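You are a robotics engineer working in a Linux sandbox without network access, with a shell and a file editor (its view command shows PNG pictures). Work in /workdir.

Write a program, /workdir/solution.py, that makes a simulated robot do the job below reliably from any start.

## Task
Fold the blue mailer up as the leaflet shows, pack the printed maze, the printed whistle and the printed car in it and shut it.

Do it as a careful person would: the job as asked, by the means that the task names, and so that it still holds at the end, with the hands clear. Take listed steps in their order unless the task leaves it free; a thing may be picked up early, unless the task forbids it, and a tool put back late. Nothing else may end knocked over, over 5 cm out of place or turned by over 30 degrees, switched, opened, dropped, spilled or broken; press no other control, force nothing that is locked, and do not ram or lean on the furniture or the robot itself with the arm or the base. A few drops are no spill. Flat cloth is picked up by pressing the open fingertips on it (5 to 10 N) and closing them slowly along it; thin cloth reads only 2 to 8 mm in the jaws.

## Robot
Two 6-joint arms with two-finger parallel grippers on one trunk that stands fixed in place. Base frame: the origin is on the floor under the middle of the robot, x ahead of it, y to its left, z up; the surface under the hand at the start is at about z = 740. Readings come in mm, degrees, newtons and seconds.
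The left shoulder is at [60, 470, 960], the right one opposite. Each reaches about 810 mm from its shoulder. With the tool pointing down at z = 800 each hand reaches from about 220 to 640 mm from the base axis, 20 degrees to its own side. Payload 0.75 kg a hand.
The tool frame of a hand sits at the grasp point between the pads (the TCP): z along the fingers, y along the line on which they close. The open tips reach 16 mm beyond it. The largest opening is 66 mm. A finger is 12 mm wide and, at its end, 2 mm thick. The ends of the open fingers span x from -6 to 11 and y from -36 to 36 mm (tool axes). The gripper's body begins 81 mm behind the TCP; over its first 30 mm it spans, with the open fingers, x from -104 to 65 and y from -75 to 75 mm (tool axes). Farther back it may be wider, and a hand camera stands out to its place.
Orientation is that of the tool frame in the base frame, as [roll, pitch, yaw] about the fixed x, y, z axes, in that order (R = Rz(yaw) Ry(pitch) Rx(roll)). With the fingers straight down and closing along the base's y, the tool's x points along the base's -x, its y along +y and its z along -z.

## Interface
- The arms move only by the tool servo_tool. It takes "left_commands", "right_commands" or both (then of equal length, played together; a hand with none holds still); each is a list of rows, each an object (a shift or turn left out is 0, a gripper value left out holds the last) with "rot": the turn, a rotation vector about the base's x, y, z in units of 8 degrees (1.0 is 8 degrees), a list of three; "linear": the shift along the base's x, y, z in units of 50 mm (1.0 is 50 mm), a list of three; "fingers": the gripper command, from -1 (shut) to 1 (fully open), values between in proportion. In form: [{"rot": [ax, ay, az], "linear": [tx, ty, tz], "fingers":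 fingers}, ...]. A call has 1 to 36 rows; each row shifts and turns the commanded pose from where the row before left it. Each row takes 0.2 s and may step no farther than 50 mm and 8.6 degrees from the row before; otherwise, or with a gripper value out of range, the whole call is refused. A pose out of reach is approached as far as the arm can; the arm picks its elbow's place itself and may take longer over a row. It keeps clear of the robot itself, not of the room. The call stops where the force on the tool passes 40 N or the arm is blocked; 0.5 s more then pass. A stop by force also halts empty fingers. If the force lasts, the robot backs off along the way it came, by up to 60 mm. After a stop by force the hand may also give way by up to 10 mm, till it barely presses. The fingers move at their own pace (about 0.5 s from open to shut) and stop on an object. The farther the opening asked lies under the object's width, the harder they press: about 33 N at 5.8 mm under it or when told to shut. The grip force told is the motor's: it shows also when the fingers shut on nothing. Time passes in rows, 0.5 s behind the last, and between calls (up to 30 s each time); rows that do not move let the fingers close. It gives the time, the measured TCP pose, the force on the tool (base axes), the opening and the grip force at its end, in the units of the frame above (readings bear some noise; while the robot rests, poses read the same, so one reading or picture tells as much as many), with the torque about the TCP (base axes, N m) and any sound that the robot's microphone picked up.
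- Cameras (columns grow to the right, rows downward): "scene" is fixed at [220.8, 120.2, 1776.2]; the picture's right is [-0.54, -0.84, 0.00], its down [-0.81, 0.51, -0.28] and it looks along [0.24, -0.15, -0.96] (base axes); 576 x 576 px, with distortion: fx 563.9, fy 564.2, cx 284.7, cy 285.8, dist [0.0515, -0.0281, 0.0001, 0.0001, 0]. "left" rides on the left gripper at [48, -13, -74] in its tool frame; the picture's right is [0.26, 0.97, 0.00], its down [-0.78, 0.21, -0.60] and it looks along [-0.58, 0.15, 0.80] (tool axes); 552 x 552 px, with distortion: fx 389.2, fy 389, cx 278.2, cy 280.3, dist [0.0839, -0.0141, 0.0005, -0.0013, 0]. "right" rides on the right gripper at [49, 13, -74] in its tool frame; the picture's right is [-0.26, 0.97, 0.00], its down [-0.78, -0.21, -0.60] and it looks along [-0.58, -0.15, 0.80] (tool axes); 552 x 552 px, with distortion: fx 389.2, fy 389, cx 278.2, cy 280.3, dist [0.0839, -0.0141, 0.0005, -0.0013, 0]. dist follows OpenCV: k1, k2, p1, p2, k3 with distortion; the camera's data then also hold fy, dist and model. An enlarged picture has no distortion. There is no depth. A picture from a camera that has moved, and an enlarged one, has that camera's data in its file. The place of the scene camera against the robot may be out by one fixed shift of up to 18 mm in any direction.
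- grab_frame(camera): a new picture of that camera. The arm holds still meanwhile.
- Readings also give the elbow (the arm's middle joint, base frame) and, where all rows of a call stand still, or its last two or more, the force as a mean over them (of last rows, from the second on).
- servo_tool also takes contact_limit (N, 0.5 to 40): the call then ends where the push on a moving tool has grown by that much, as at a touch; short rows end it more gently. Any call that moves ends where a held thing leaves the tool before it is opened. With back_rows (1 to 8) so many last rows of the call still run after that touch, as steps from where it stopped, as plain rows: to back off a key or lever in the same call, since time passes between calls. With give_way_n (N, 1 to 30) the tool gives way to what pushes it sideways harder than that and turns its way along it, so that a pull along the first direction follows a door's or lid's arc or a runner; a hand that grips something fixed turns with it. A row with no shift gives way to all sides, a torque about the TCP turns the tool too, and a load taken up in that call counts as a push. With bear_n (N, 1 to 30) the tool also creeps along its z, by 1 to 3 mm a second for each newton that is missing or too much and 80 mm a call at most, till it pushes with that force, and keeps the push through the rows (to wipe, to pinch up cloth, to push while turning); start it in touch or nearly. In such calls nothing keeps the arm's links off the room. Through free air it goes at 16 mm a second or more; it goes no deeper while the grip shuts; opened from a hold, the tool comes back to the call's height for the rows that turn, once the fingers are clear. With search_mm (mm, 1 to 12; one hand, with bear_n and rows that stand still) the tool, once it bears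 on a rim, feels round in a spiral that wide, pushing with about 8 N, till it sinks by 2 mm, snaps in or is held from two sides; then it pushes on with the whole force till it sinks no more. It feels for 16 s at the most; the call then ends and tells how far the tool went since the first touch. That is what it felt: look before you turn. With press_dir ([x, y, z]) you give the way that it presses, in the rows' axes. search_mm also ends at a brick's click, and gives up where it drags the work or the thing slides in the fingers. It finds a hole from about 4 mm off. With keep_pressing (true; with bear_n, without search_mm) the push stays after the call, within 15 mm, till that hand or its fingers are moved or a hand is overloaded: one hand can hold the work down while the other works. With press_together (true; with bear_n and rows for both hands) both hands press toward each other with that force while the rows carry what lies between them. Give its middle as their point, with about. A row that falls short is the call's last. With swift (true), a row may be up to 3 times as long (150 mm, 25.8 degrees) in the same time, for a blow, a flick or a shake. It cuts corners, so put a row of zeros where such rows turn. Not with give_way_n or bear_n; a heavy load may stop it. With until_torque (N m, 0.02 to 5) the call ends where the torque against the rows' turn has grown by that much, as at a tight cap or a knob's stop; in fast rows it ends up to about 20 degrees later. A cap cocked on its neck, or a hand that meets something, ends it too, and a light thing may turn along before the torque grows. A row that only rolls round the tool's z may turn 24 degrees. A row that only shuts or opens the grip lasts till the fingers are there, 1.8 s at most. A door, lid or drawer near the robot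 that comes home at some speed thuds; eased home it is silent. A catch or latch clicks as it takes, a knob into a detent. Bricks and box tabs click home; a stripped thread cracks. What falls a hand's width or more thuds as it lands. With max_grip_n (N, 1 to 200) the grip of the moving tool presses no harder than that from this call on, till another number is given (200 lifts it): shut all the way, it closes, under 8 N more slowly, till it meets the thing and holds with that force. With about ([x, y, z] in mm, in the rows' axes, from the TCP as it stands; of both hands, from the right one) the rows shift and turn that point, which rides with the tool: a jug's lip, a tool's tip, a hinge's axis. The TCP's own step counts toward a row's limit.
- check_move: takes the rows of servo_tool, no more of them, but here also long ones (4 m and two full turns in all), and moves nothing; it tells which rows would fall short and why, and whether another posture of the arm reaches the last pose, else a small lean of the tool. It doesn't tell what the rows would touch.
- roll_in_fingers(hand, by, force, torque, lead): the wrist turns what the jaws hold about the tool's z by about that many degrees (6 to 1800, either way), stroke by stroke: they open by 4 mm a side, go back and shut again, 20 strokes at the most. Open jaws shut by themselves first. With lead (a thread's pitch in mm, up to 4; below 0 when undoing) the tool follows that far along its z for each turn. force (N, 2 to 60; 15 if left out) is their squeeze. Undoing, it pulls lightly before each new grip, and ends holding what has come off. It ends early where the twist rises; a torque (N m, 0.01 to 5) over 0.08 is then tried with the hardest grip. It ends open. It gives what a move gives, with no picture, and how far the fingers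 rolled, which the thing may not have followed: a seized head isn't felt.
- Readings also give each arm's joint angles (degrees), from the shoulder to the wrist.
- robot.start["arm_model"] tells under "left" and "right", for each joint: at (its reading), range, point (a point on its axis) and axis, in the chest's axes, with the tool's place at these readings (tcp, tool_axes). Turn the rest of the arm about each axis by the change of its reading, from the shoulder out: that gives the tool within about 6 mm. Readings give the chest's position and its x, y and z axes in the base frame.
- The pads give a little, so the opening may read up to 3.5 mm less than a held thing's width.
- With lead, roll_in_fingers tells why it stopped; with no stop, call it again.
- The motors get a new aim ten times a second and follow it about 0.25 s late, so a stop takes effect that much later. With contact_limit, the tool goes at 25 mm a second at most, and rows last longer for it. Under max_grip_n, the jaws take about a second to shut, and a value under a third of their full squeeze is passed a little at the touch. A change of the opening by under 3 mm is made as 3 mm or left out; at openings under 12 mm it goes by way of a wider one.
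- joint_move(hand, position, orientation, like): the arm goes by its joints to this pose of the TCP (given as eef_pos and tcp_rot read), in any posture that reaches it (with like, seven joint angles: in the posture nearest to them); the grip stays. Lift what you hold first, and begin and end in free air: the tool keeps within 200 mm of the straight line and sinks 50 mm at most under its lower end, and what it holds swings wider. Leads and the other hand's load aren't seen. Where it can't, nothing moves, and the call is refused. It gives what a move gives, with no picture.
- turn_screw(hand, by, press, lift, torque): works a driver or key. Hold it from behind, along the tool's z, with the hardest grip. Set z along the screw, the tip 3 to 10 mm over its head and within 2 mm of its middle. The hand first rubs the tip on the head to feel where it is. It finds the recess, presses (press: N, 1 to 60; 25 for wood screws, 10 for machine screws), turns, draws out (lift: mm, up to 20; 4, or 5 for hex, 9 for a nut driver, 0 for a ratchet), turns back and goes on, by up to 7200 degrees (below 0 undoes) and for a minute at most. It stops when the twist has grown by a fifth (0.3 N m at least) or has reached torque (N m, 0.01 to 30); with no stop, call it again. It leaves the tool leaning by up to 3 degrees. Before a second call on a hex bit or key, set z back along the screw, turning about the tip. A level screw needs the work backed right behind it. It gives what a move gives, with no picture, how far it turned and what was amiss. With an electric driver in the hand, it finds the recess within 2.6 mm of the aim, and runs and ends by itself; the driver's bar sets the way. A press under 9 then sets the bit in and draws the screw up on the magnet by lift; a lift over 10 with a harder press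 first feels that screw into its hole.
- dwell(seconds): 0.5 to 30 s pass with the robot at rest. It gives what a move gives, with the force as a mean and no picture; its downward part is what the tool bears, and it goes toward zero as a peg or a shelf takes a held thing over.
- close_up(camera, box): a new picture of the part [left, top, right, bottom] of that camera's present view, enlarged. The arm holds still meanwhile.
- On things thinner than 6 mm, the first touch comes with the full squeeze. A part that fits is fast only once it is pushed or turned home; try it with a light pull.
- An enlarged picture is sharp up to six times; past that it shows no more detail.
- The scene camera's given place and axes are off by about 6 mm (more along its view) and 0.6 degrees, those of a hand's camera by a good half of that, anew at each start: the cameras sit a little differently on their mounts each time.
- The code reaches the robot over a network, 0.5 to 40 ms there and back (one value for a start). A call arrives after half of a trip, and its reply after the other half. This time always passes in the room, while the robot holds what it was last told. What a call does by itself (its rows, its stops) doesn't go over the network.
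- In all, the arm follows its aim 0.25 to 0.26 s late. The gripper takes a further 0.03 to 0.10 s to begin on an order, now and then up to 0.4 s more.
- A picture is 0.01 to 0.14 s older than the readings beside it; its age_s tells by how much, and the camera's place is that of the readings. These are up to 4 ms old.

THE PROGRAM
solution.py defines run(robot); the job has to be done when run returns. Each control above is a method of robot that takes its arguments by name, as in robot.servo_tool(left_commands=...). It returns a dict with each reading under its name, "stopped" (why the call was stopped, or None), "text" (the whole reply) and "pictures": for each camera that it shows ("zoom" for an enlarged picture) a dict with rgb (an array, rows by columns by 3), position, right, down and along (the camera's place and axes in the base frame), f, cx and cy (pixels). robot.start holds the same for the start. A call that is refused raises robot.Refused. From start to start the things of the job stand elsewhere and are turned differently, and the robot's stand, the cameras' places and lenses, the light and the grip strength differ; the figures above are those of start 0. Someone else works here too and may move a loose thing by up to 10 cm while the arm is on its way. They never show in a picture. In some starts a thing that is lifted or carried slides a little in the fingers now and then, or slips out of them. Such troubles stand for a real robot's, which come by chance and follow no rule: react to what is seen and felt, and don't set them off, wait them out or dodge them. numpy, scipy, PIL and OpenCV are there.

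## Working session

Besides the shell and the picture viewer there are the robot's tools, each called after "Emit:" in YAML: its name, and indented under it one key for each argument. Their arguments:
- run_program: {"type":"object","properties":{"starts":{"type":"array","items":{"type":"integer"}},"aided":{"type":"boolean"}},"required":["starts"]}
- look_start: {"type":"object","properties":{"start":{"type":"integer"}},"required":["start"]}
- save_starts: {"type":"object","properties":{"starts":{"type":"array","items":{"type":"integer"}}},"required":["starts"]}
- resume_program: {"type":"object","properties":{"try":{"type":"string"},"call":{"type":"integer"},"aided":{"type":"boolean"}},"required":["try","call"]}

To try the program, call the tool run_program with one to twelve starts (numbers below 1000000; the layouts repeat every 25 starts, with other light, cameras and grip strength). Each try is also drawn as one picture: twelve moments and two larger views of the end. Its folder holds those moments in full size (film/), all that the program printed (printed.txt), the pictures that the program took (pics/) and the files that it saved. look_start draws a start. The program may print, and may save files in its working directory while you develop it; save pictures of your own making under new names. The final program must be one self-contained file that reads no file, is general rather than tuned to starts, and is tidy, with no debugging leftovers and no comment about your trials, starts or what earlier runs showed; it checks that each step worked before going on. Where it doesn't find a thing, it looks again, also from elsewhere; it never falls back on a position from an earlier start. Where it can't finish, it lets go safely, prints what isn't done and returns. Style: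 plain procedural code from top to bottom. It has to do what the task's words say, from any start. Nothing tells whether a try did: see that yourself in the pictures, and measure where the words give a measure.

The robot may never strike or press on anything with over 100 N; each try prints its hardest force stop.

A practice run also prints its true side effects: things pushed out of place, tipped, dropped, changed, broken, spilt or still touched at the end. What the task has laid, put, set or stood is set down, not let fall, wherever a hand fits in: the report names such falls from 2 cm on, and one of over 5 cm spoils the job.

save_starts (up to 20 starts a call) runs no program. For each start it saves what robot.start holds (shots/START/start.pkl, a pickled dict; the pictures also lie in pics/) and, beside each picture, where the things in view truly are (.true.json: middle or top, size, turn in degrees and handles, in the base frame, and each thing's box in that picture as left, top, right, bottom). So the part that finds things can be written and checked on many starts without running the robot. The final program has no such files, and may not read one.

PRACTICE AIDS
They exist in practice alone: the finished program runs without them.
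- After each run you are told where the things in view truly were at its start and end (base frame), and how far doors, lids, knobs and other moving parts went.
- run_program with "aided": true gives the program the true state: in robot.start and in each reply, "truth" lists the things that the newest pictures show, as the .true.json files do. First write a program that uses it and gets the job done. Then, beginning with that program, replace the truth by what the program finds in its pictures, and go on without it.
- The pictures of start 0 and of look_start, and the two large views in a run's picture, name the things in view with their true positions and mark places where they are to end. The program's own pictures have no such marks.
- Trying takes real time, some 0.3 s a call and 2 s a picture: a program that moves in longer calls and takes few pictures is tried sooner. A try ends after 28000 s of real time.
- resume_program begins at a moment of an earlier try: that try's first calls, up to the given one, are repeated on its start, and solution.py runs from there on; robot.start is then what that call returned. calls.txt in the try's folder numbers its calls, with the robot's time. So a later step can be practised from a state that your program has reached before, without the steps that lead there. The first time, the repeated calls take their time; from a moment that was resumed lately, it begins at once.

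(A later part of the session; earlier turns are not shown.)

```bash
cd /workdir && cat dev.py && cat head.py mk.sh res.sh
```

```text
import sys,pickle,json,os
import numpy as np
from arm import *
from coll import clear
np.set_printoptions(precision=1,suppress=True,linewidth=220)
S={};OUT=[None]
class Abort(Exception): pass
def say(*a):
    if OUT[0] is None: OUT[0]=open('out.txt','w')
    print(*a,file=OUT[0],flush=True)
def read_pose(h):
    o=S['o'];return hom(Rot.from_euler('xyz',o[h+'_tcp_rot'],degrees=True).as_matrix(),o[h+'_eef_pos'])
def joints(h): return ik(h,read_pose(h),np.array(S['o'][h+'_joint angles'])[[0,1,3,4,5,6]])
TIPT=hom(np.eye(3),[0,0,TIP])
def tip(h): return fk(h,joints(h)+S['cal'][h][:6])@TIPT
def begin(robot,start=None,resume=None):
    if resume:
        d,n=resume;L=pickle.load(open(f'/workdir/runs/{d}/log.pkl','rb'));S.update([l for l in L if l['n']==n][0]['state'])
        S.update(robot=robot,log=[],n=n);return
    S.update(robot=robot,o=robot.start,log=[],n=0,scene={k:v for k,v in robot.start['pictures']['scene'].items() if k!='rgb'},truth={})
    S['cal']=pickle.load(open(f'/workdir/cal_{start}.pkl','rb'));S['cmd']={h:read_pose(h) for h in SIDE};S['goal']={h:tip(h) for h in SIDE};note(robot.start)
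    for k in ('dir','q','push','bias'): S[k]={h:np.zeros(6) for h in SIDE}
def note(o):
    for t in o.get('truth',[]): S['truth'][t['name']]=dict(t,n=S['n'])
def snap():
    import copy
    return copy.deepcopy({k:({a:b for a,b in v.items() if a not in('pictures','truth')} if k=='o' else v) for k,v in S.items() if k not in('robot','log')})
def call(name,after=None,**k):
    o=getattr(S['robot'],name)(**k);S['n']+=1;note(o)
    if 'left_eef_pos' in o: S['o']=o
    if after: after(o)
    S['log'].append(dict(n=S['n'],name=name,k=k,read={a:b for a,b in S['o'].items() if a not in('pictures','truth')},state=snap()))
    return o
def save(): pickle.dump(S['log'],open('log.pkl','wb'))
CEN={'front':(-91.5,0),'back':(91.5,0),'lid':(181.4,0),'tuck':(267.6,0),'floor':(0,0)}
for n,s in (('L',1),('R',-1)):
    for a,c in (('outer',(0,126)),('top',(0,161.8)),('inner',(0,197)),('earF',(-90.2,116.2)),('earB',(90.2,116.2)),('wing',(182,106.3))): CEN[a+n]=(c[0],c[1]*s)
def box():
    T=S['truth'];t=T['blue mailer'];F=panel_frames(np.eye(4),ang())
    N=[(a,b) for a,b in [(' '+a,b) for a,b in SHORT.items()]+[('','floor')] if 'blue mailer'+a in T and T['blue mailer'+a]['n']==t['n'] and b not in('lid','tuck','wingL','wingR')]
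    P=np.array([app(F[b],[*CEN[b],0])[:2] for a,b in N]);Q=np.array([T['blue mailer'+a]['centre'][:2] for a,b in N])
    p,q=P-P.mean(0),Q-Q.mean(0);a=np.arctan2((p[:,0]*q[:,1]-p[:,1]*q[:,0]).sum(),(p*q).sum())
    if len(N)<5: return box_frame(*t['centre'][:2],t['yaw']+90,740)
    return box_frame(*(Q.mean(0)-rz(np.degrees(a))[:2,:2]@P.mean(0)),np.degrees(a),740)
SHORT={'front wall':'front','back wall':'back','lid':'lid','tuck flap':'tuck'}
for n,s in (('left','L'),('right','R')):
    for a,b in (('outer wall','outer'),('wall top','top'),('inner wall','inner'),('front ear','earF'),('back ear','earB'),('lid wing','wing')): SHORT[n+' '+a]=b+s
def angles(fresh=False): return {b:int(S['truth']['blue mailer '+a]['now']) for a,b in SHORT.items() if 'blue mailer '+a in S['truth'] and (not fresh or S['truth']['blue mailer '+a]['n']==S['n'])}
def blend(A,B,t): return hom(rotv(Rot.from_matrix(B[:3,:3]@A[:3,:3].T).as_rotvec()*t)@A[:3,:3],A[:3,3]+t*(B[:3,3]-A[:3,3]))
def gap(A,B): return np.linalg.norm(A[:3,3]-B[:3,3]),np.degrees(Rot.from_matrix(B[:3,:3]@A[:3,:3].T).magnitude())
def dense(A,way,step,turn=6):
    out=[]
    for B in way:
        d,a=gap(A,B);n=max(1,int(np.ceil(max(d/step,a/turn)-1e-6)));out+=[blend(A,B,(i+1)/n) for i in range(n)];A=B
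    return out
def sync(h,T):
    q=ik(h,T@np.linalg.inv(TIPT),joints(h))-S['cal'][h][:6];N=fk(h,q)
    def after(o):
        S['cmd'][h]=N;S['goal'][h]=tip(h);S['dir'][h]=np.zeros(6);S['q'][h]=joints(h)+S['cal'][h][:6];S['push'][h]=np.zeros(3)
    return call('joint_move',after,hand=h,position=N[:3,3].tolist(),orientation=Rot.from_matrix(N[:3,:3]).as_euler('xyz',degrees=True).tolist(),like=np.insert(q,2,0).tolist())
def ikp(h,T): return ik(h,T@np.linalg.inv(TIPT),None)
def jdense(h,way,step,turn):
    out=[];q=S['q'][h]
    for T in way:
        r=ikp(h,T);P=[fk(h,q+t*(r-q))@TIPT for t in np.linspace(0,1,13)];g=np.array([gap(a,b) for a,b in zip(P,P[1:])]).max(0)*12
        n=max(1,int(np.ceil(max(g[0]/step,g[1]/turn,abs(r-q).max()/9))));out+=[fk(h,q+(i+1)/n*(r-q))@TIPT for i in range(n)];q=r
    return out
def move(left=None,right=None,step=25,fl=None,fr=None,turn=5,pl=None,pr=None,learn=False,joint=False,**k):
    W={h:jdense(h,w,30,6) if joint else dense(S['goal'][h],w,step,turn) for h,w in (('left',left),('right',right)) if w is not None};F={'left':fl,'right':fr};PU={'left':pl,'right':pr}
    n=max(len(w) for w in W.values())
    for h in W: W[h]+=[W[h][-1]]*(n-len(W[h]))
    for i in range(0,n,36):
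        R={};C={};bad={};FR=panel_frames(box()@shift(z=1.5),ang())
        for m in range(i,min(i+36,n)):
            if m%2==0 or m==n-1:
                Q={g:ikp(g,W[g][m]) if g in W else joints(g)+S['cal'][g][:6] for g in SIDE}
                for h in W:
                    wd=lambda g:S['o'][g+'_width'] if F[g] is None or callable(F[g]) or m<2 else 33*(F[g]+1)
                    for a,b in clear(h,Q[h],wd(h),Q[other(h)],wd(other(h)),FR).items(): bad[h[0]+'.'+a]=min(b,bad.get(h[0]+'.'+a,99))
        if bad: say('  close',S['n']+1,' '.join('%s=%.0f'%kv for kv in bad.items()))
        if any(b<4 and ('other' in a or 'trunk' in a or 'table' in a) for a,b in bad.items()): raise Abort()
        for h in W:
            q0=S['q'][h];c=S['cmd'][h];R[h+'_commands']=[];d=S['dir'][h].copy()
            for m,T in enumerate(W[h][i:i+36]):
                q=ikp(h,T)
                if gap(fk(h,q)@TIPT,T)[0]>1 or (q<LIMITS[:,0]).any() or (q>LIMITS[:,1]).any(): say('UNREACHABLE',h,T[:3,3],q);raise Abort()
                if abs(q[4])<12: say('near singular',h,q);raise Abort()
                d=np.clip(d+(q-q0)/0.08,-1,1);q0=q
                f=np.zeros(3) if PU[h] is None else np.array(PU[h](T) if callable(PU[h]) else PU[h],float)
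                N=fk(h,q-S['cal'][h][:6]+PLAY*d+SAG*gravity(h,q)+S['bias'][h]+jacobian(h,q)[0]@f/KP)
                dd,aa=gap(c,N)
                if dd>49 or aa>8.4: N=blend(c,N,min(49/(dd+1e-9),8.4/(aa+1e-9)))
                r=dict(linear=((N[:3,3]-c[:3,3])/50).tolist(),rot=(np.degrees(Rot.from_matrix(N[:3,:3]@c[:3,:3].T).as_rotvec())/8).tolist())
                if F[h] is not None: r['fingers']=float(F[h](i+m,n) if callable(F[h]) else F[h])
                R[h+'_commands'].append(r);c=N
            C[h]=(c,T,d,q0,f)
        def after(o):
            for h in W:
                S['cmd'][h],S['goal'][h],S['dir'][h],S['q'][h],S['push'][h]=C[h]
                if o['stopped']: S['cmd'][h],S['goal'][h],S['q'][h]=read_pose(h),tip(h),joints(h)+S['cal'][h][:6]
                elif learn: S['bias'][h]=S['bias'][h]+0.7*(S['q'][h]-joints(h)-S['cal'][h][:6])
        o=call('servo_tool',after,**R,**k)
        if o['stopped']:
            say('STOP',o['stopped'])
            if 'contact_limit' not in k: raise Abort()
            break
    return o
def home(fl=-1,fr=-1):
    for h,s in SIDE.items(): sync(h,hom(frame([0,0,-1],[-1,0,0]),[350,250*s,950]))
    move([S['goal']['left']],[S['goal']['right']],fl=fl,fr=fr)
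def pose(p,z,x,B=None):
    return (box() if B is None else B)@hom(frame(z,x),p)
def show(tag,h,B=None):
    o=S['o'];Bi=np.linalg.inv(box() if B is None else B);T=Bi@tip(h);G=Bi@S['goal'][h];t=S['truth']['blue mailer']
    snd=[l for l in o['text'].split('\n') if 'sound' in l or 'heard' in l]
    I=lambda v:','.join('%.0f'%a for a in v);old=S.setdefault('shown',{});new=dict(angles(True),box=I(t['centre']+[t['yaw']+90,t['tilt']]))
    say(S['n'],tag,h[0],'e',I(T[:3,3]-G[:3,3]),'F',I(Bi[:3,:3]@o[h+'_ft_force']),'w%.0f'%o[h+'_width'],' '.join(f'{a}={b}' for a,b in new.items() if (b!=old.get(a) if a=='box' else abs(b-old.get(a,0))>1) and not old.update({a:b})),*snd)
def zoom(P=None,half=190):
    if P is None: P=app(box(),[30,0,40])
    cam=S['scene'];c=project(cam,cam_pose(cam),P);r=half*cam['f']/np.linalg.norm(np.array(P)-cam['position'])
    c=np.clip(c,r,575-r)
    return call('close_up',camera='scene',box=[int(c[0]-r),int(c[1]-r),int(c[0]+r),int(c[1]+r)])
def look(h): return call('grab_frame',camera=h)
def sd(a): return np.sin(np.radians(a))
def cd(a): return np.cos(np.radians(a))
def ang():
    T={b:S['truth']['blue mailer '+a] for a,b in SHORT.items() if 'blue mailer '+a in S['truth']};A={b:t['now'] for b,t in T.items()}
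    for w in ('front','back','outerL','outerR'):
        kids=[k for k in T if k!=w and w in chain(k) and T[k]['n']>T[w]['n']] if w in T else []
        if kids:
            t=S['truth']['blue mailer'];B=box_frame(*t['centre'][:2],t['yaw']+90,741.5)
            r=least_squares(lambda x:np.concatenate([app(panel_frames(B,dict(A,**{w:x[0]}))[k],[*CEN[k],0])-T[k]['centre'] for k in kids]),[A[w]]).x[0]
            if abs(r-A[w])>3: A[w]=r
    return A
def chain(k): return [] if k is None else [k]+chain(PANELS[k][0])
def pan(name,a,B=None):
    return panel_frames((box() if B is None else B)@hom(np.eye(3),[0,0,1.5]),a)[name]
def shift(x=0,y=0,z=0): return hom(np.eye(3),[x,y,z])
def lower(T,w=66): return T@shift(y=np.sign(T[2,1])*w/2)

def go1(h,way,f=None,p=None,**k): return move(**{h:way,'f'+h[0]:f,'p'+h[0]:p},**k)
def wait(t): return call('dwell',seconds=t)
def up(T,d): return shift(z=d)@T
def back(T,d): return T@shift(z=-d)
def other(h): return 'left' if h=='right' else 'right'
def lean(h,t,fwd=0): return rotv([0,np.radians(fwd),0])@[0,-SIDE[h]*sd(t),-cd(t)]
def hold(h,T,force=16):
    fly(h,up(T,90),-1);go1(h,[up(T,12)],step=15);go1(h,[up(T,2)],step=4);go1(h,[up(T,2)],p=[0,0,-force])
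def unhold(h,d=90):
    go1(h,[up(S['goal'][h],10)],step=5);go1(h,[up(S['goal'][h],d)])

def fly(h,T,f=None):
    sys.path.insert(0,'/workdir/tools');import plan as PL
    B=box();s=SIDE[h];g=other(h);tree=PL.cKDTree(app(B,PL.cloud(ang(),PANELS)));ot=PL.cKDTree(np.concatenate(list(PL.coll.parts(g,joints(g)+S['cal'][g][:6],S['o'][g+'_width']).values())))
    H=np.concatenate(PL.hand(h,max(S['o'][h+'_width'],0 if f is None else 33*(f+1))))
    def gapof(T):
        q=ikp(h,T);F,el,wr=fk(h,q,True)
        if gap(F@TIPT,T)[0]>1 or (q<LIMITS[:,0]).any() or (q>LIMITS[:,1]).any() or q[4]<12: return -50
        P=app(T,H);arm=np.linspace(wr,el,12)
        return min(tree.query(P,distance_upper_bound=40)[0].min(),ot.query(P,distance_upper_bound=40)[0].min(),tree.query(arm)[0].min()-33,ot.query(arm)[0].min()-33,P[:,2].min()-740,np.hypot(np.maximum(P[:,0]-175,0),np.maximum(abs(P[:,2]-860)-30,0)).min(),40)
    A=S['goal'][h];need=min(22,gapof(A)-2,gapof(T)-2);best=None
    D=[shift(a,s*b,c) for a,b,c in ((0,0,0),(0,60,40),(-50,60,60),(0,130,70),(-50,140,100),(0,200,100),(-100,260,60))]
    for i,j in sorted(((i,j) for i in range(7) for j in range(7)),key=sum):
        way=([D[i]@A] if i else [])+([D[j]@T] if j else [])+[T]
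        if min(gapof(W) for W in way)<0: continue
        c=99
        for W in jdense(h,way,25,8):
            c=min(c,gapof(W))
            if best and c<=best[0]: break
        if best is None or c>best[0]: best=(c,way)
        if c>=need: break
    if best is None: say('no way',h,gapof(A),gapof(T),ikp(h,T));raise Abort()
    if best[0]<10: say('  fly gap %.0f'%best[0])
    if best[0]<4: raise Abort()
    return go1(h,best[1],f=f,joint=True)
def park(h,f=None): return fly(h,hom(frame([0,0,-1],[-1,0,0]),[380,330*SIDE[h],930]),f)
def orient(s,out,fwd,yaw):
    t=np.hypot(out,fwd)+1e-9;d=np.array([-fwd,s*out,0])/t
    return rotv(np.cross([0,0,1],d)*np.radians(t))@frame([0,0,-1],[cd(yaw),-s*sd(yaw),0])
def at(h,p,o,B=None): return (box() if B is None else B)@hom(orient(SIDE[h],*o),np.array(p,float)*[1,SIDE[h],1])
import sys;sys.path.insert(0,'/workdir')
from dev import *
def run(robot):
    try: go(robot)
    except Abort: zoom()
    finally: save()
#!/bin/bash
cat "$@" > /workdir/solution.py
#!/bin/bash
cd /workdir; d=$(ls -d runs/* | tail -1); echo $d; cat $d/out.txt | cut -c1-${W:-230} | tail -${N:-80}
f=$(ls $d/pics/*.png | grep -v '/000_' | tail -${P:-12}); [ -n "$f" ] && python3 tools/mont.py view/a.png ${C:-4} ${Z:-420} $f
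```

```bash
cd /workdir && cat exp/s4.py exp/e19.py
```

```text
Z=np.array([0,0,1.]);V=np.array([0,1.,0]);U=np.array([1.,0,0])
def drag(goal,pts):
    B=box();G=box_frame(*goal,740)
    P=lambda B,h,z:pose([*pts[h],z],lean(h,20),[-1,0,0],B)
    move(*[[P(B,h,70)] for h in SIDE],fl=-1,fr=-1,joint=True);move(*[[P(B,h,12)] for h in SIDE],step=15);move(*[[P(B,h,2)] for h in SIDE],step=4)
    f=[0,0,-6];move(*[[P(B,h,2)] for h in SIDE],pl=f,pr=f)
    F={h:f+5*unit(P(G,h,2)[:3,3]-P(B,h,2)[:3,3]) for h in SIDE}
    move(*[[P(blend(B,G,t),h,2) for t in np.linspace(0,1,9)[1:]] for h in SIDE],pl=F['left'],pr=F['right'],step=8);show('drag','right')
    move(*[[P(G,h,10),P(G,h,70)] for h in SIDE],step=12)
def pry(h,root,d,L,top,N=7,x=(-1,0,0),t=15,dwell=5):
    B=box();d=np.array([*d,0.]);root=np.array([*root,0.]);R=B[:3,:3]
    e=lambda a:d*cd(a)+Z*sd(a)
    P=lambda r,a=0,z=.5:lower(pose(root+r*e(a)+Z*z,-d*sd(t)-Z*cd(t),x,B))
    fly(h,P(L+8,0,70),1);go1(h,[P(L+7,0,8)],step=12);go1(h,[P(L+7,0,1)],step=3);go1(h,[P(L-2)],step=2)
    go1(h,[P(L-2)],p=R@(-d*N/2));go1(h,[P(L-2)],p=R@(-d*N));show('in',h)
    A=np.linspace(0,top,4)
    for a0,a1 in zip(A,A[1:]):
        go1(h,[P(L-2,a) for a in np.linspace(a0,a1,5)[1:]],step=4,p=R@(-e((a0+a1)/2)*N));show('up',h)
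    wait(dwell);show('waited',h)
    go1(h,[P(L,top)],step=8);go1(h,[P(L+15,top)],step=8);show('off',h)
def jaw(p,z,n,xhint,B,w=66):
    z=unit(z);y=unit(n-z*(n@z));x=np.cross(y,z)
    if x@xhint<0: x=-x
    return pose(np.array(p)+y*w/2,z,x,B)
def lidpose(B):
    er=lambda a:U*cd(a)+Z*sd(a);n=lambda a:Z*cd(a)-U*sd(a)
    return lambda a,v,e=25,dn=0,r=130:jaw([59,v,1.5]+r*er(a)+(dn-2)*n(a),V*cd(e)-Z*sd(e),n(min(a,100)),-er(min(a,100)),B)
def back1():
    h='right';B=box();P=lidpose(B)
    fly(h,P(0,-165,33,50),1);go1(h,[P(0,-160,33,10)],step=12);go1(h,[P(0,-135,33,8),P(0,-115,33,7)],step=4);show('under',h)
    go1(h,[P(4,-105,33),P(8,-95,33,-3),P(14,-85,28,-6)],step=4);show('lift',h)
    go1(h,[P(a,-75) for a in np.linspace(14,90,16)[1:]],step=10);show('arc',h);wait(20)
    go1(h,[P(a,-75) for a in (75,60,45)],step=12);go1(h,[P(43,-180)],step=15);show('off',h)
def back2(top=149):
    h='right';B=box();P=lidpose(B);a0=ang()['back']
    fly(h,up(P(a0-8,-190),60),1);go1(h,[P(a0-8,-180)],step=15);go1(h,[P(a0-8,-72)],step=12);show('under',h)
    for a0,a1 in ((a0-8,100),(100,top)):
        go1(h,[P(a,-72,r=np.interp(a,[50,100],[130,88])) for a in np.linspace(a0,a1,12)[1:]],step=12);show('arc',h)
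    wait(25);show('held',h)
    go1(h,[P(a,-74,r=88) for a in (130,115,100,88,82)],step=12);go1(h,[P(82,-190,r=88)],step=15);show('off',h)
def wallpose(root,d,L,x,t0=10,t1=25,lap=14,W=66):
    B=box();d=np.array([*d,0.]);root=np.array([*root,1.5])
    e=lambda a:d*cd(a)+Z*sd(a);n=lambda a:Z*cd(a)-d*sd(a)
    def P(a,out=0,dz=0):
        t=np.interp(a,[30,100],[t0,t1]);w=d*sd(t+6)+Z*cd(t+6)
        k=w if a<84-t else e(a)
        p=root+L*e(a)-1.5*n(a)-lap*k+out*d+dz*Z;p[2]=max(p[2],6)
        return lower(pose(p,-d*sd(t)-Z*cd(t),x,B),W)
    return P,lambda a,f=2.5:B[:3,:3]@n(a)*f
def arc(h,P,F,A,tag='arc',step=6):
    for a,b in zip(A,A[1:]): go1(h,[P(c) for c in np.linspace(a,b,int(abs(b-a)/5)+2)[1:]],step=step,p=None if F is None else F((a+b)/2));show(tag,h)
def pry2(h,root,d,L,top,N=7,x=(-1,0,0),t=15,H=25,c=.5,dwell=3,quiet=False):
    B=box();d=np.array([*d,0.]);root=np.array([*root,0.]);R=B[:3,:3];g=other(h);G=S['goal'][g]
    e=lambda a:d*cd(a)+Z*sd(a)
    P=lambda r,a=0,z=.5:lower(pose(root+r*e(a)+Z*z,-d*sd(t)-Z*cd(t),x,B))
    fly(h,P(L+8,0,50),1);go1(h,[P(L+7,0,8)],step=12);go1(h,[P(L+6,0,0)],step=3,p=-2*Z);go1(h,[P(L-2,0,0)],step=2,p=-2*Z)
    for k in (.7,): move(**{h:[P(L-2,0,0)]*2,g:[G]*2,'p'+h[0]:R@(-d*N*k-2*Z),'p'+g[0]:R@(d*N*k*c-Z*H)})
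    show('in N=%g H=%g c=%g t=%g'%(N,H,c,t),h)
    root3=app(B,root);go1(h,[P(L-2,a) for a in np.linspace(0,top,9)[1:]],step=9,p=lambda T:N*unit(root3-(T@shift(y=-np.sign(T[2,1])*33))[:3,3]));show('up',h)
    wait(dwell)
    move(**{h:[P(L,top)],g:[G],'p'+g[0]:-Z*H},step=8);go1(h,[P(L+15,top)],step=8);show('off',h)
def ear(h,e,top=152,dwell=20,Zs=(28,17,12),r=43):
    B=box();name='ear'+('B' if e>0 else 'F')+h[0].upper();a0=-22
    def P(a,z,out=0):
        o=(50,np.interp(a,[20,130],[-10,10]),np.interp(a,[100,135],[20,0])) if e>0 else (50,np.interp(a,[110,150],[10,3]),160)
        return at(h,np.array([e*59,89.8,z])+r*np.array([-e*sd(a),cd(a),0])+(5+out)*np.array([e*cd(a),sd(a),0]),o,B)
    zz=lambda a:np.interp(a,[60,top],Zs[:2])
    fly(h,up(back(P(a0,Zs[0],10),70),10),-1);go1(h,[P(a0,Zs[0],10)],step=12)
    A=[a0,50,100,top]
    for a,b in zip(A,A[1:]):
        go1(h,[P(c,zz(c)) for c in np.linspace(a,b,6)[1:]],step=6);show('ear%d'%b,h)
    wait(dwell);show('held',h);go1(h,[P(a,z) for a,z in zip(np.linspace(top,.55*top,5),np.linspace(*Zs[1:],5))],step=8);go1(h,[back(P(.55*top,Zs[2]+3,3),90)],step=15);show('off',h)
def front_ear(h,top=142,dwell=20,z=14,r=42,w=24):
    s=SIDE[h];B=box();a0=ang()['front']
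    rad=lambda a:np.array([sd(a),s*cd(a),0]);n=lambda a:np.array([-cd(a),s*sd(a),0])
    def P(a,out=0):
        b=min(a,115);return pose(np.array([-59-z*cd(a0),s*89.8,z])+r*rad(a)+(2+out)*n(a)-w/2*n(b),-Z,rad(b),B)
    e0=ang()['earF'+h[0].upper()];fly(h,up(P(e0,10),75),w/33-1);go1(h,[P(e0,10)],step=12)
    arc(h,P,None,[e0,50,top],'earF')
    wait(dwell);arc(h,P,None,[top,.5*top]);go1(h,[up(P(.5*top),75)],step=15);show('off',h)
def side1(h):
    s=SIDE[h];B=box();d=s*V;root=np.array([-10,s*93.2,1.5])
    e=lambda a:d*cd(a)+Z*sd(a);n=lambda a:Z*cd(a)-d*sd(a)
    T=lambda p,el,w=66:pose(p+w/2*n(el),-e(el),-U,B)
    Q=lambda w,z,el=35:T(np.array([-10,s*(93.2+w),z]),el)
    go1(h,[Q(160,30,50)],step=10);go1(h,[Q(155,12)],step=8);go1(h,[Q(142,7),Q(125,6),Q(95,8)],step=4);show('under',h);zoom(app(B,[0,s*150,0]),150)
    go1(h,[Q(80,10),Q(68,14),Q(58,18)],step=4);show('lift',h)
    P=lambda a:T(root+57*e(a)-2.5*n(a),np.interp(a,[18,90],[35,50]))
    arc(h,P,lambda a:B[:3,:3]@n(a)*2,[20,45,70,90]);zoom(app(B,[0,s*90,40]),150)
    wait(15);arc(h,P,None,[90,48]);go1(h,[back(P(48),90)],step=15);show('off',h)
def side2(h):
    s=SIDE[h];B=box();d=s*V
    def P(w,z,t,width): return pose(np.array([-12,s*(93.2+w),z])+width/2*(d*cd(t)-Z*sd(t)),-d*sd(t)-Z*cd(t),U+d*np.clip(w/200,0,.35),B)
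    fly(h,P(105,130,8,66),1);go1(h,[P(100,88,10,66)],step=12)
    go1(h,[P(78,86,12,66),P(50,92,12,66),P(25,100,12,66),P(0,104,12,66)],step=6);show('up',h)
    C=lambda g,r:(-3-r*sd(g)-1.5*cd(g)*0,66.7+r*cd(g))
    for G in ((15,30,45),(60,75,90),):
        go1(h,[P(*C(g,38+g/9),12-g/22,66) for g in G],step=6);show('curl',h)
    zoom(app(B,[0,s*90,40]),150)
    for g,width in ((105,56),(120,50),(135,42),(150,32),(162,23),(172,16)):
        w,z=C(g,48);go1(h,[P(w-2,z,8 if g<160 else 3,width)],step=4,f=width/33-1);show('pinch%d'%g,h)
    zoom(app(B,[0,s*90,40]),150)
    T=pose([-12,s*90,16],-Z,U,B);go1(h,[T],step=3);go1(h,[T]*4,f=-1);show('shut',h);wait(2)
    go1(h,[T]*3,f=0);show('open',h)

def nip(h,e,dwell=30):
    s=SIDE[h];B=box()
    if e<0: z,x,zt,uo=[sd(4),0,-cd(4)],-s*V,30,-62.5
    else: z,x,zt,uo=[sd(12)*cd(25),-s*cd(12)*cd(25),-sd(25)],-Z,36,63
    def P(v,w):
        R=frame(z,x);y=R[:,1]*np.sign(R[0,1])*-e;return pose(np.array([uo,s*v,zt])+y*w/2,z,x,B)
    fly(h,back(P(150,40),70),40/33-1);go1(h,[P(150,40)],step=12)
    go1(h,[P(100,40)],step=6);show('nip',h);go1(h,[P(68,40)],step=4);show('nip',h)
    for v,w in ((62,34),(60,28)): go1(h,[P(v,w)]*2,f=w/33-1);show('nip',h)
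    zoom(app(B,[e*40,s*80,40]),130);wait(dwell)
    go1(h,[P(68,40)],f=40/33-1);go1(h,[P(120,40)],step=6);go1(h,[back(P(120,40),70)],step=15);show('off',h)
def front():
    h='right'
    hold('left',at('left',[0,32,0],(32,5,-20)),25)
    pry2('right',(-59,-40),(-1,0),65,42,9,(0,1,0),9,25,.5)
    P,F=wallpose((-59,-52),(-1,0),65,(0,1,0),10,15);a0=ang()['front']
    go1(h,[P(a0,12)],step=8);arc(h,P,F,[a0,50,90]);arc(h,P,None,[90,33])
    unhold('left',110);hold('left',at('left',[30,150,0],(30,0,180)),24)
    P,F=wallpose((-59,-20),(-1,0),65,(-.35,1,0),W=40);go1(h,[P(33,6)]*3,step=6,f=40/33-1);arc(h,P,F,[33,70,105,145]);go1(h,[P(150)],p=[0,0,-10])
    wait(25);show('held',h);arc(h,P,None,[150,76]);go1(h,[up(P(74),50)],step=12);show('off',h);park(h,-1)

def hold3(h,force=22):
    T=at(h,[-48,45,2],(8,-5,102));fly(h,up(T,95),1);go1(h,[up(T,12)],step=15);go1(h,[up(T,2)],step=4);go1(h,[up(T,2)],p=[0,0,-force]);show('hold',h)

def nip2(h,e,top=156,dwell=15):
    B=box();s=SIDE[h]
    def P(a,out=0,gap=None):
        I=lambda A,V:np.interp(a,A,V)
        o=(I([85,150],[65,68]),I([110,150],[10,22]),I([55,150],[-110,-126])) if e>0 else (32,0,95)
        z=I([20,150],[41,37]) if e>0 else I([20,150],[28,22]);r=I([55,120],[44,31 if e>0 else 36])
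        p=np.array([e*59,s*89.8,z])+r*np.array([-e*sd(a),s*cd(a),0])+(I([55,85],[5,3])+out)*np.array([e*cd(a),s*sd(a),0])
        R=orient(s,*o);y=R[:,1]*np.sign(R[0,1])*e
        w=min(60,(60.5+(I([85,112,128,140],[20,8,0,-1.5]) if gap is None else gap)-e*p[0])/(e*y[0])) if a>=85 else 60
        return B@hom(R,p+w/2*y),w
    def run(A,tag,**k):
        W=[P(a,**k) for a in A];go1(h,[w[0] for w in W],f=lambda i,n:W[min(i,len(W)-1)][1]/33-1,step=40,turn=8);show(tag,h)
    flick(h,e);T=P(45,6)[0];fly(h,back(T,80),60/33-1);go1(h,[T],step=12)
    run(np.linspace(45,110,12),'ear110');run(np.linspace(110,top,12),'eartop')
    wait(dwell);show('held',h);zoom(app(B,[e*40,s*80,40]),130)
    run([top]*3,'open',gap=8);run(np.linspace(top,85,10),'out',gap=10);go1(h,[back(P(85,4,10)[0],100)],step=15);show('off',h)

def flick(h,e,top=102):
    B=box()
    def P(a,out=0):
        o=(45,np.interp(a,[20,100],[-10,0]),20) if e>0 else (45,10,160)
        return at(h,np.array([e*59,89.8,np.interp(a,[40,top],[17,14])])+47*np.array([-e*sd(a),cd(a),0])+(5+out)*np.array([e*cd(a),sd(a),0]),o,B)
    fly(h,back(P(-24,10),70),-1);go1(h,[P(-24,10)],step=12)
    for a,b in ((-24,20),(20,55),(55,top)): go1(h,[P(c) for c in np.linspace(a,b,6)[1:]],step=6);show('flick%d'%b,h)
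    wait(5);go1(h,[P(a) for a in np.linspace(top,50,5)]+[back(P(50,4),70)],step=10);show('off',h)
def nudge_walls(h):
    B=box();P=lambda u:at(h,[u,118,125],(75,-10,110),B)
    fly(h,back(P(108),50),-1);go1(h,[P(108),P(56)],step=8);show('nudgeB',h);go1(h,[P(85),back(P(85),60)],step=12);show('off',h)
    P=lambda u:at(h,[u,62,45],(10,20,150),B)
    fly(h,back(P(-84),50),-1);go1(h,[P(-84)],step=12);go1(h,[P(-62)],step=4);show('nudgeF',h);go1(h,[P(-75),back(P(-75),60)],step=12);show('off',h)
def go(robot):
    begin(robot,resume=('042_start3',113));h='right'
    hold3(h);h='left';unhold(h);ear(h,1,148,15,(19,17,16),43);ear(h,-1,148,15,(19,17,16),43);nudge_walls(h)
    pry2(h,(-10,158.4),(0,1),70.9,38,9,-U,8,22,.5,10);side1(h);side2(h)
```

```bash
cd /workdir && cat model.py arm.py coll.py tools/plan.py tools/angs.py
```

```text
import numpy as np, cv2
from scipy.spatial.transform import Rotation as Rot
from scipy.optimize import least_squares
from scipy.ndimage import map_coordinates
def mirror(poly,su,sv):
    p=np.array(poly,float)*[su,sv];return p if su*sv>0 else p[::-1]
def sym(half):
    return np.array(list(half)+[(u,-v) for u,v in half[::-1]],float)
def ccw(p):
    p=np.array(p,float);q=np.roll(p,-1,0)
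    return p if (p[:,0]*q[:,1]-p[:,1]*q[:,0]).sum()>0 else p[::-1]
EAR=[(62.2,89.8),(62.2,141.5),(66,145.5),(106.5,145.5),(120.5,120.5),(122.8,89.8)]
WING=[(126.7,82.2),(128.5,90),(139,109),(149,120),(166,132),(176,138.7),(213.5,138.7),(233,82.2)]
PANELS={'floor':(None,(0,0),(1,0),ccw(sym([(-59,93.2),(59,93.2)]))),
 'front':('floor',(-59,0),(0,1),ccw(sym([(-59,89.8),(-124,89.8),(-124,11),(-116.2,7.8),(-113,1)]))),
 'back':('floor',(59,0),(0,-1),ccw(sym([(59,89.8),(124,89.8)]))),
 'lid':('back',(124,0),(0,-1),ccw(sym([(124,82.2),(238.6,82.2)]))),
 'tuck':('lid',(238.6,0),(0,-1),ccw(sym([(238.6,78),(277,78),(288,75),(296,67),(299,56)])))}
for n,s in (('L',1),('R',-1)):
    PANELS['outer'+n]=('floor',(0,93.2*s),(s,0),ccw(mirror([(-60.6,93.2),(60.6,93.2),(60.6,158.4),(-60.6,158.4)],1,s)))
    PANELS['top'+n]=('outer'+n,(0,158.4*s),(s,0),ccw(mirror([(-56.6,158.4),(56.6,158.4),(56.6,164.9),(-56.6,164.9)],1,s)))
    PANELS['inner'+n]=('top'+n,(0,164.9*s),(s,0),ccw(mirror([(-56.5,164.9),(56.5,164.9),(53.5,229.3),(-53.5,229.3)],1,s)))
    PANELS['earF'+n]=('front',(0,89.8*s),(s,0),ccw(mirror(EAR,-1,s)))
    PANELS['earB'+n]=('back',(0,89.8*s),(s,0),ccw(mirror(EAR,1,s)))
    PANELS['wing'+n]=('lid',(0,82.2*s),(s,0),ccw(mirror(WING,1,s)))
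def rotv(v): return Rot.from_rotvec(v).as_matrix()
def hom(R,p):
    T=np.eye(4);T[:3,:3]=R;T[:3,3]=p;return T
def app(T,P): return np.asarray(P,float)@T[:3,:3].T+T[:3,3]
def box_frame(x,y,a,z=741.5): return hom(rotv([0,0,np.radians(a)]),[x,y,z])
def panel_frames(B,ang):
    T={}
    for n,(par,p,ax,poly) in PANELS.items():
        if par is None: T[n]=B;continue
        R=rotv(np.array([ax[0],ax[1],0.])*np.radians(ang.get(n,0)));p=np.array([p[0],p[1],0.])
        T[n]=T[par]@hom(R,p-R@p)
    return T
def inside(poly,P):
    a=poly[None];b=np.roll(poly,-1,0)[None];x=P[:,None,0];y=P[:,None,1]
    c=(a[...,1]>y)!=(b[...,1]>y)
    xi=a[...,0]+(y-a[...,1])*(b[...,0]-a[...,0])/(b[...,1]-a[...,1]+1e-12)
    return (c&(x<xi)).sum(1)%2==1
def flat_outline(step=4):
    P=[];N=[]
    for n,(_,_,_,poly) in PANELS.items():
        for a,b in zip(poly,np.roll(poly,-1,0)):
            L=np.linalg.norm(b-a);t=(b-a)/L;k=int(L/step)
            for s in (np.arange(k)+.5)/max(k,1):
                P.append(a+s*(b-a));N.append([t[1],-t[0]])
    P=np.array(P);N=np.array(N);ok=np.ones(len(P),bool)
    for n,(_,_,_,poly) in PANELS.items():
        for d in (1,4,8): ok&=~inside(poly,P+d*N)
    ok&=~((abs(P[:,1])>228)&(abs(abs(P[:,0])-32)<14))
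    return np.c_[P[ok],np.full(ok.sum(),1.5)],np.c_[N[ok],np.zeros(ok.sum())]
def cam_pose(cam): return hom(np.stack([cam['right'],cam['down'],cam['along']],1),cam['position'])
def project(cam,T,P):
    d=(np.asarray(P,float)-T[:3,3])@T[:3,:3];z=np.maximum(d[...,2],1);x=d[...,0]/z;y=d[...,1]/z
    if 'dist' in cam:
        k1,k2,p1,p2,k3=cam['dist'];r=np.minimum(x*x+y*y,2);g=1+k1*r+k2*r*r+k3*r**3
        x,y=x*g+2*p1*x*y+p2*(r+2*x*x),y*g+p1*(r+2*y*y)+2*p2*x*y
    return np.stack([cam['f']*x+cam['cx'],cam.get('fy',cam['f'])*y+cam['cy']],-1)
def blueness(rgb):
    im=cv2.GaussianBlur(rgb.astype(np.float32),(0,0),0.8);return (im[...,2]-im[...,0])/(im[...,2]+im[...,0]+20)
def sample(m,q): return map_coordinates(m,[q[...,1],q[...,0]],order=1,cval=0)
def find_edges(bl,q,n,reach):
    s=np.arange(-reach-8,reach+8.01,0.5);v=sample(bl,q[:,None]+s[None,:,None]*n[:,None])
    thr=0.08
    cross=(v[:,:-1]>thr)&(v[:,1:]<=thr)
    ins=np.roll(v,6,1)[:,:-1]>0.13
    out=np.min([np.roll(v,-k,1)[:,:-1] for k in (6,10,14)],0)<-0.14
    good=cross&ins&out&(abs(s[:-1])<=reach)
    i=np.argmin(np.where(good,abs(s[:-1]),1e9),1);r=np.arange(len(q))
    off=s[i]+0.5*(v[r,i]-thr)/(v[r,i]-v[r,i+1]+1e-9)
    return good[r,i],off
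def nudge(T,x): return T@hom(rotv(np.radians(x[3:6])),x[:3])
def fit_camera(cam,T,B,reaches=(45,30,15,8,4,3)):
    P,N=flat_outline();P=app(B,P);N=N@B[:3,:3].T;bl=blueness(cam['rgb']);x=np.zeros(6)
    for reach in reaches:
        C=nudge(T,x);q=project(cam,C,P);t=project(cam,C,P+np.cross(N,[0,0,1]))-q;n=np.c_[t[:,1],-t[:,0]];n/=np.linalg.norm(n,axis=1)[:,None]+1e-9
        n*=np.sign(((project(cam,C,P+N)-q)*n).sum(1))[:,None]
        ok,off=find_edges(bl,q,n,reach);ok&=((P-C[:3,3])@C[:3,2]>30)
        m=q[ok]+off[ok,None]*n[ok]
        f=lambda x:np.r_[((project(cam,nudge(T,x),P[ok])-m)*n[ok]).sum(1),x[:3]/20,x[3:]/6]
        r=least_squares(f,x,loss='cauchy',f_scale=max(reach/5,0.7));x=r.x
    return nudge(T,x),dict(P=P[ok],m=m,n=n[ok],res=r.fun[:-6],cov=np.linalg.inv(r.jac.T@r.jac))
def draw(cam,C,B,ang={},col=(0,255,255),im=None,z=1.5):
    if im is None: im=cam['rgb'][...,::-1].copy()
    for n,T in panel_frames(B,ang).items():
        poly=PANELS[n][3];d=np.concatenate([np.linspace(a,b,8) for a,b in zip(poly,np.roll(poly,-1,0))])
        W=app(T,np.c_[d,np.full(len(d),z)]);ok=(W-C[:3,3])@C[:3,2]>20;q=np.clip(project(cam,C,W),-3000,3000)
        for i in range(len(q)-1):
            if ok[i] and ok[i+1]: cv2.line(im,tuple((q[i]*8).astype(int)),tuple((q[i+1]*8).astype(int)),col,1,cv2.LINE_AA,3)
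    return im
import numpy as np
from model import *
SIDE={'left':1,'right':-1}
UPPER,BEND,FORE,HAND,TIP=305.94,11.31,300.0,200.0,16.0
LIMITS=np.array([[-175,175],[-104,70],[2,178],[-175,175],[-105,126],[-175,175]],float)
def ry(a):
    c,s=np.cos(np.radians(a)),np.sin(np.radians(a));return np.array([[c,0,s],[0,1,0],[-s,0,c]])
def rz(a):
    c,s=np.cos(np.radians(a)),np.sin(np.radians(a));return np.array([[c,-s,0],[s,c,0],[0,0,1]])
def unit(v):
    v=np.array(v,float);return v/np.linalg.norm(v)
def frame(z,x):
    z=unit(z);x=np.array(x,float);x=unit(x-z*(x@z));return np.stack([x,np.cross(z,x),z],1)
def fk(h,q,links=False):
    s=SIDE[h];A=rz(-s*q[0]);sh=np.array([60,470.*s,960])
    el=sh+(A@ry(q[1]+BEND))[:,2]*UPPER;F=A@ry(q[1]+q[2]);wr=el+F[:,2]*FORE
    R=F@rz(-s*q[3])@ry(q[4])@rz(-s*q[5]);T=hom(R,wr+R[:,2]*HAND)
    return (T,el,wr) if links else T
def ik(h,T,near):
    s=SIDE[h];w=T[:3,3]-T[:3,2]*HAND-[60,470.*s,960];r=np.hypot(w[0],w[1]);d=np.hypot(r,w[2])
    az=np.degrees(np.arctan2(w[1],w[0]));d=min(d,UPPER+FORE-0.5)
    a=np.degrees(np.arccos((UPPER**2+d*d-FORE**2)/(2*UPPER*d)));b=np.degrees(np.arccos((FORE**2+d*d-UPPER**2)/(2*FORE*d)))
    e=np.degrees(np.arctan2(r,w[2]));q2=e-a-BEND;q3=e+b-q2
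    M=(rz(az)@ry(q2+q3)).T@T[:3,:3];out=[]
    for k in (1,-1):
        q5=k*np.degrees(np.arccos(np.clip(M[2,2],-1,1)));q4=np.degrees(np.arctan2(k*M[1,2],k*M[0,2]));q6=np.degrees(np.arctan2(k*M[2,1],-k*M[2,0]))
        out.append(np.array([-s*az,q2,q3,-s*q4,q5,-s*q6]))
    if near is None: return out[0]
    return min(out,key=lambda q:abs(q-near).sum())
def jacobian(h,q,along=TIP):
    s=SIDE[h];T,el,wr=fk(h,q,True);A=rz(-s*q[0]);F=A@ry(q[1]+q[2]);sh=np.array([60,470.*s,960])
    axes=np.array([[0,0,-s],A[:,1],A[:,1],-s*F[:,2],(F@rz(-s*q[3]))[:,1],-s*T[:3,2]])
    return np.cross(axes,T[:3,3]+along*T[:3,2]-np.array([sh,sh,el,wr,wr,wr]))/1000,axes
def gravity(h,q):
    T,el,wr=fk(h,q,True);J,axes=jacobian(h,q,-90);sh=np.array([60,470.*SIDE[h],960])
    g=J[:,2].copy();g[1]+=np.cross(axes[1],el+wr/2+sh/2-2*sh)[2]/1000;g[2]+=np.cross(axes[2],(wr-el)/2)[2]/1000
    return 8.83*g
PLAY=np.array([.17,1.13,.55,.2,.3,.2]);SAG=np.array([0,.18,.08,.55,0,0]);KP=np.array([1.9,4.2,4.0,.6,1.3,.3])
import numpy as np
from scipy.spatial import cKDTree
from arm import *
def loft(secs,step=6):
    P=[]
    for a,b in zip(secs,secs[1:]):
        for t in np.linspace(0,1,int((b[0]-a[0])/step)+2):
            d,x0,x1,y0,y1=np.array(a)*(1-t)+np.array(b)*t
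            X=np.linspace(x0,x1,int(abs(x1-x0)/step)+2);Y=np.linspace(y0,y1,int(abs(y1-y0)/step)+2)
            P+=[(x,y,-d) for i,x in enumerate(X) for j,y in enumerate(Y) if t in(0,1) or i in(0,len(X)-1) or j in(0,len(Y)-1)]
    return np.array(P)
FING=loft([(0,-5,6,0,2),(50,-24,15,5,24),(72,-32,25,7,26.5),(90,-25,20,5,27)],4)
def blk(d0,d1,*a): return loft([(d0,*a),(d1,*a)])
PARTS=dict(rail=blk(90,118,-22,18,-77,77),housing=np.r_[blk(110,157,-120,-65,-25,25),blk(118,150,-65,-22,-20,20)],body=blk(118,216,-30,28,-32,32))
CUBE=np.r_[blk(84,110,37,61,-12,12),blk(98,108,18,37,-4,4)]
def parts(h,q,w):
    T,el,wr=fk(h,q,True);T=T@hom(np.eye(3),[0,0,TIP]);f=FING+[0,w/2,0]
    D={k:app(T,v) for k,v in dict(PARTS,cube=CUBE+[0,-13*SIDE[h],0],finger=np.r_[f,f*[1,-1,1]]).items()}
    z=unit(el-wr);R=frame(z,[0.1,0.2,1]);D['forearm']=app(hom(R,wr),[(30*np.cos(a),30*np.sin(a),l) for a in np.arange(0,6.28,.35) for l in range(-25,300,12)])
    return D
def poly_dist(poly,P):
    a=poly[None];e=np.roll(poly,-1,0)[None]-a;d=P[:,None,:2]-a;t=np.clip((d*e).sum(2)/(e*e).sum(2),0,1)
    r=np.linalg.norm(d-t[...,None]*e,axis=2).min(1)*~inside(poly,P);return np.hypot(r,P[:,2])-1.5
def clear(h,q,w,qo,wo,F,skip=()):
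    D=parts(h,q,w);O=parts('left' if h=='right' else 'right',qo,wo);names=[k for k in O for _ in O[k]];tree=cKDTree(np.concatenate(list(O.values())));out={}
    for k,P in D.items():
        d,i=tree.query(P,distance_upper_bound=15);j=d.argmin()
        if d[j]<15: out[k+'/other.'+names[i[j]]]=d[j]
        t=np.hypot(np.maximum(P[:,0]-175,0),np.maximum(abs(P[:,2]-860)-30,0)).min()
        if t<12: out[k+'/trunk']=t
        if k!='finger':
            if P[:,2].min()<748: out[k+'/table']=P[:,2].min()-740
            for n,T in F.items():
                Q=app(np.linalg.inv(T),P);Q=Q[abs(Q[:,2])<8]
                if len(Q) and n not in skip:
                    t=poly_dist(PANELS[n][3],Q).min()
                    if t<5: out[k+'/'+n]=t
    return out
"""offline search of tool orientations along a tip path (box frame, given for the LEFT side, mirrored for right)"""
import sys;sys.path.insert(0,'/workdir')
import numpy as np
from scipy.spatial import cKDTree
from arm import *
import coll
def sd(a): return np.sin(np.radians(a))
def cd(a): return np.cos(np.radians(a))
def thin(P,step):
    k=np.unique(np.floor(P/step).astype(int),axis=0,return_index=True)[1];return P[k]
BODY=np.concatenate([thin(v,9) for v in coll.PARTS.values()]);FING=thin(coll.FING,5);CUBE=thin(coll.CUBE,7)
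def hand(h,w):
    f=FING+[0,w/2,0];return np.r_[f,f*[1,-1,1]],np.r_[BODY,CUBE+[0,-13*SIDE[h],0]]
GRID={}
for n,(_,_,_,poly) in PANELS.items():
    lo,hi=poly.min(0),poly.max(0);G=np.stack(np.meshgrid(np.arange(lo[0],hi[0],3.),np.arange(lo[1],hi[1],3.)),-1).reshape(-1,2)
    E=np.concatenate([np.linspace(a,b,int(np.linalg.norm(b-a)/3)+2) for a,b in zip(poly,np.roll(poly,-1,0))])
    G=np.r_[G[inside(poly,G)],E];GRID[n]=np.c_[G,np.zeros(len(G))]
def cloud(ang,names):
    F=panel_frames(hom(np.eye(3),[0,0,1.5]),ang);return np.concatenate([app(F[n],GRID[n]) for n in names])
def orient(s,out,fwd,yaw):
    """lean by out (to own side) and fwd (to the robot, -u); yaw 0: tool x along +u (housing to the robot), +90: housing to own side"""
    t=np.hypot(out,fwd)+1e-9;d=np.array([-fwd,s*out,0])/t
    return rotv(np.cross([0,0,1],d)*np.radians(t))@frame([0,0,-1],[cd(yaw),-s*sd(yaw),0])
def mirror_name(n): return n[:-1]+{'L':'R','R':'L'}[n[-1]] if n[-1] in 'LR' else n
def margins(h,B,T):
    W=B@T;q=ik(h,W@hom(np.eye(3),[0,0,-TIP]),None);F,el,wr=fk(h,q,True)
    if np.linalg.norm(F[:3,3]+TIP*F[:3,2]-W[:3,3])>.5: return q,-9,wr,el
    return q,min((170-abs(q[3]))/1.5,(170-abs(q[5]))/1.5,(q[4]-12),(122-q[4])/1.5,(q[2]-8)/1.5,(68-q[1])),wr,el
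def score(h,B,p,o,w,trees,other,detail=False):
    s=SIDE[h];R=orient(s,*o);c=np.array(p,float)*[1,s,1]
    if callable(w): w,c=w(R,c,s)
    T=hom(R,c);q,j,wr,el=margins(h,B,T)
    if j<0 and not detail: return j-20,q
    f,b=hand(h,w);d=-f[:,2];F=app(T,f);P=app(T,b);D={'joint':j}
    Bi=np.linalg.inv(B);arm=app(Bi,np.linspace(wr,el,16))
    D['table']=min(P[:,2].min()-2,arm[:,2].min()-35,(F[:,2]+np.maximum(0,12-d*.3))[d>8].min())
    W=app(B,P);D['trunk']=np.hypot(np.maximum(W[:,0]-175,0),np.maximum(abs(W[:,2]-860)-30,0)).min()-4
    if min(D.values())<0 and not detail: return min(D.values())-10,q
    rest,pushed=trees
    D['body']=min(rest.query(P,distance_upper_bound=20)[0].min(),pushed.query(P,distance_upper_bound=20)[0].min(),rest.query(arm,distance_upper_bound=55)[0].min()-33)-2
    k=d>-1;D['finger']=(rest.query(F[k],distance_upper_bound=20)[0]+np.maximum(0,6-d[k]*.2)).min()-2
    k=d>20;D['push']=(pushed.query(F[k],distance_upper_bound=20)[0]+np.maximum(0,12-(d[k]-20)*.15)).min()-2
    if other is not None: D['other']=min(other.query(np.r_[F,P],distance_upper_bound=25)[0].min()-5,other.query(arm,distance_upper_bound=60)[0].min()-38)
    return (D if detail else min(min(D.values()),15)),q
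def other_tree(h,B,hold):
    if hold is None: return None
    g='left' if h=='right' else 'right';s=SIDE[g];T=hom(orient(s,*hold[1]),np.array(hold[0],float)*[1,s,1]);q=margins(g,B,T)[0]
    return cKDTree(app(np.linalg.inv(B),np.concatenate(list(coll.parts(g,q,0).values()))))
def trees(h,ang,push):
    if h=='right': ang={mirror_name(k):v for k,v in ang.items()};push=[mirror_name(n) for n in push]
    return cKDTree(cloud(ang,[n for n in PANELS if n not in push and n!='floor' and (ang.get(n,0) or n[:3] not in('out','top','inn') or ang.get('outer'+n[-1],0))])),cKDTree(cloud(ang,push))
def plan(way,hands=('left','right'),B=box_frame(390,-96,0,740),hold=None,outs=range(-20,81,10),fwds=range(-40,51,10),yaws=range(-120,241,20),maxstep=35,pen=.02):
    C=np.array([(a,b,c) for a in outs for b in fwds for c in yaws if np.hypot(a,b)<=88],float);OT={h:other_tree(h,B,hold) for h in hands}
    cost=None;backs=[];Qp=None;keep=[]
    for p,w,ang,push in way:
        TR={h:trees(h,ang,push) for h in hands};sc=np.full(len(C),-99.);Q=np.zeros((len(C),6*len(hands)))
        for i,o in enumerate(C):
            v=99
            for k,h in enumerate(hands):
                a,Q[i,6*k:6*k+6]=score(h,B,p,o,w,TR[h],OT[h]);v=min(v,a)
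                if v<0: break
            sc[i]=v
        I=np.where(sc>0)[0];print('  feasible',len(I),'best %.0f'%sc.max(),flush=True)
        if not len(I): return
        c=np.exp(-sc[I]/4)*10
        if cost is not None:
            d=np.linalg.norm(C[I][:,None]-C[keep[-1]][None],axis=2);dq=abs(Q[I][:,None]-Qp[None]).max(2)
            M=cost[None]+pen*d*d/20+1e3*((d>maxstep)|(dq>75));backs.append(M.argmin(1));c=c+M.min(1)
        cost=c;keep.append(I);Qp=Q[I]
    i=cost.argmin();print('cost %.1f'%cost[i]);O=[C[keep[-1][i]]]
    for b,I in zip(backs[::-1],keep[-2::-1]): i=b[i];O.insert(0,C[I[i]])
    check(way,O,hands,B,hold)
def check(way,O,hands=('left','right'),B=box_frame(390,-96,0,740),hold=None):
    for (p,w,ang,push),o in zip(way,O):
        r=[score(h,B,p,o,w,trees(h,ang,push),other_tree(h,B,hold),True)[0] for h in hands]
        print(np.round(p).astype(int),np.round(o).astype(int),' | '.join(' '.join('%s=%.0f'%kv for kv in D.items() if kv[1]<14) for D in r))
import sys,pickle,glob
sys.path.insert(0,'/workdir')
from dev import SHORT
d=glob.glob('/workdir/runs/%s_*'%sys.argv[1])[0];a,b=int(sys.argv[2]),int(sys.argv[3]);names=sys.argv[4:]
inv={v:k for k,v in SHORT.items()}
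for l in pickle.load(open(d+'/log.pkl','rb')):
    if a<=l['n']<=b:
        T=l['state']['truth'];print(l['n'],l['name'][:5],'t=%.0f'%l['read']['clock'],*['%s=%.1f%s'%(k,T['blue mailer '+inv[k]]['now'],'' if T['blue mailer '+inv[k]]['n']==l['n'] else '?') for k in names])
```

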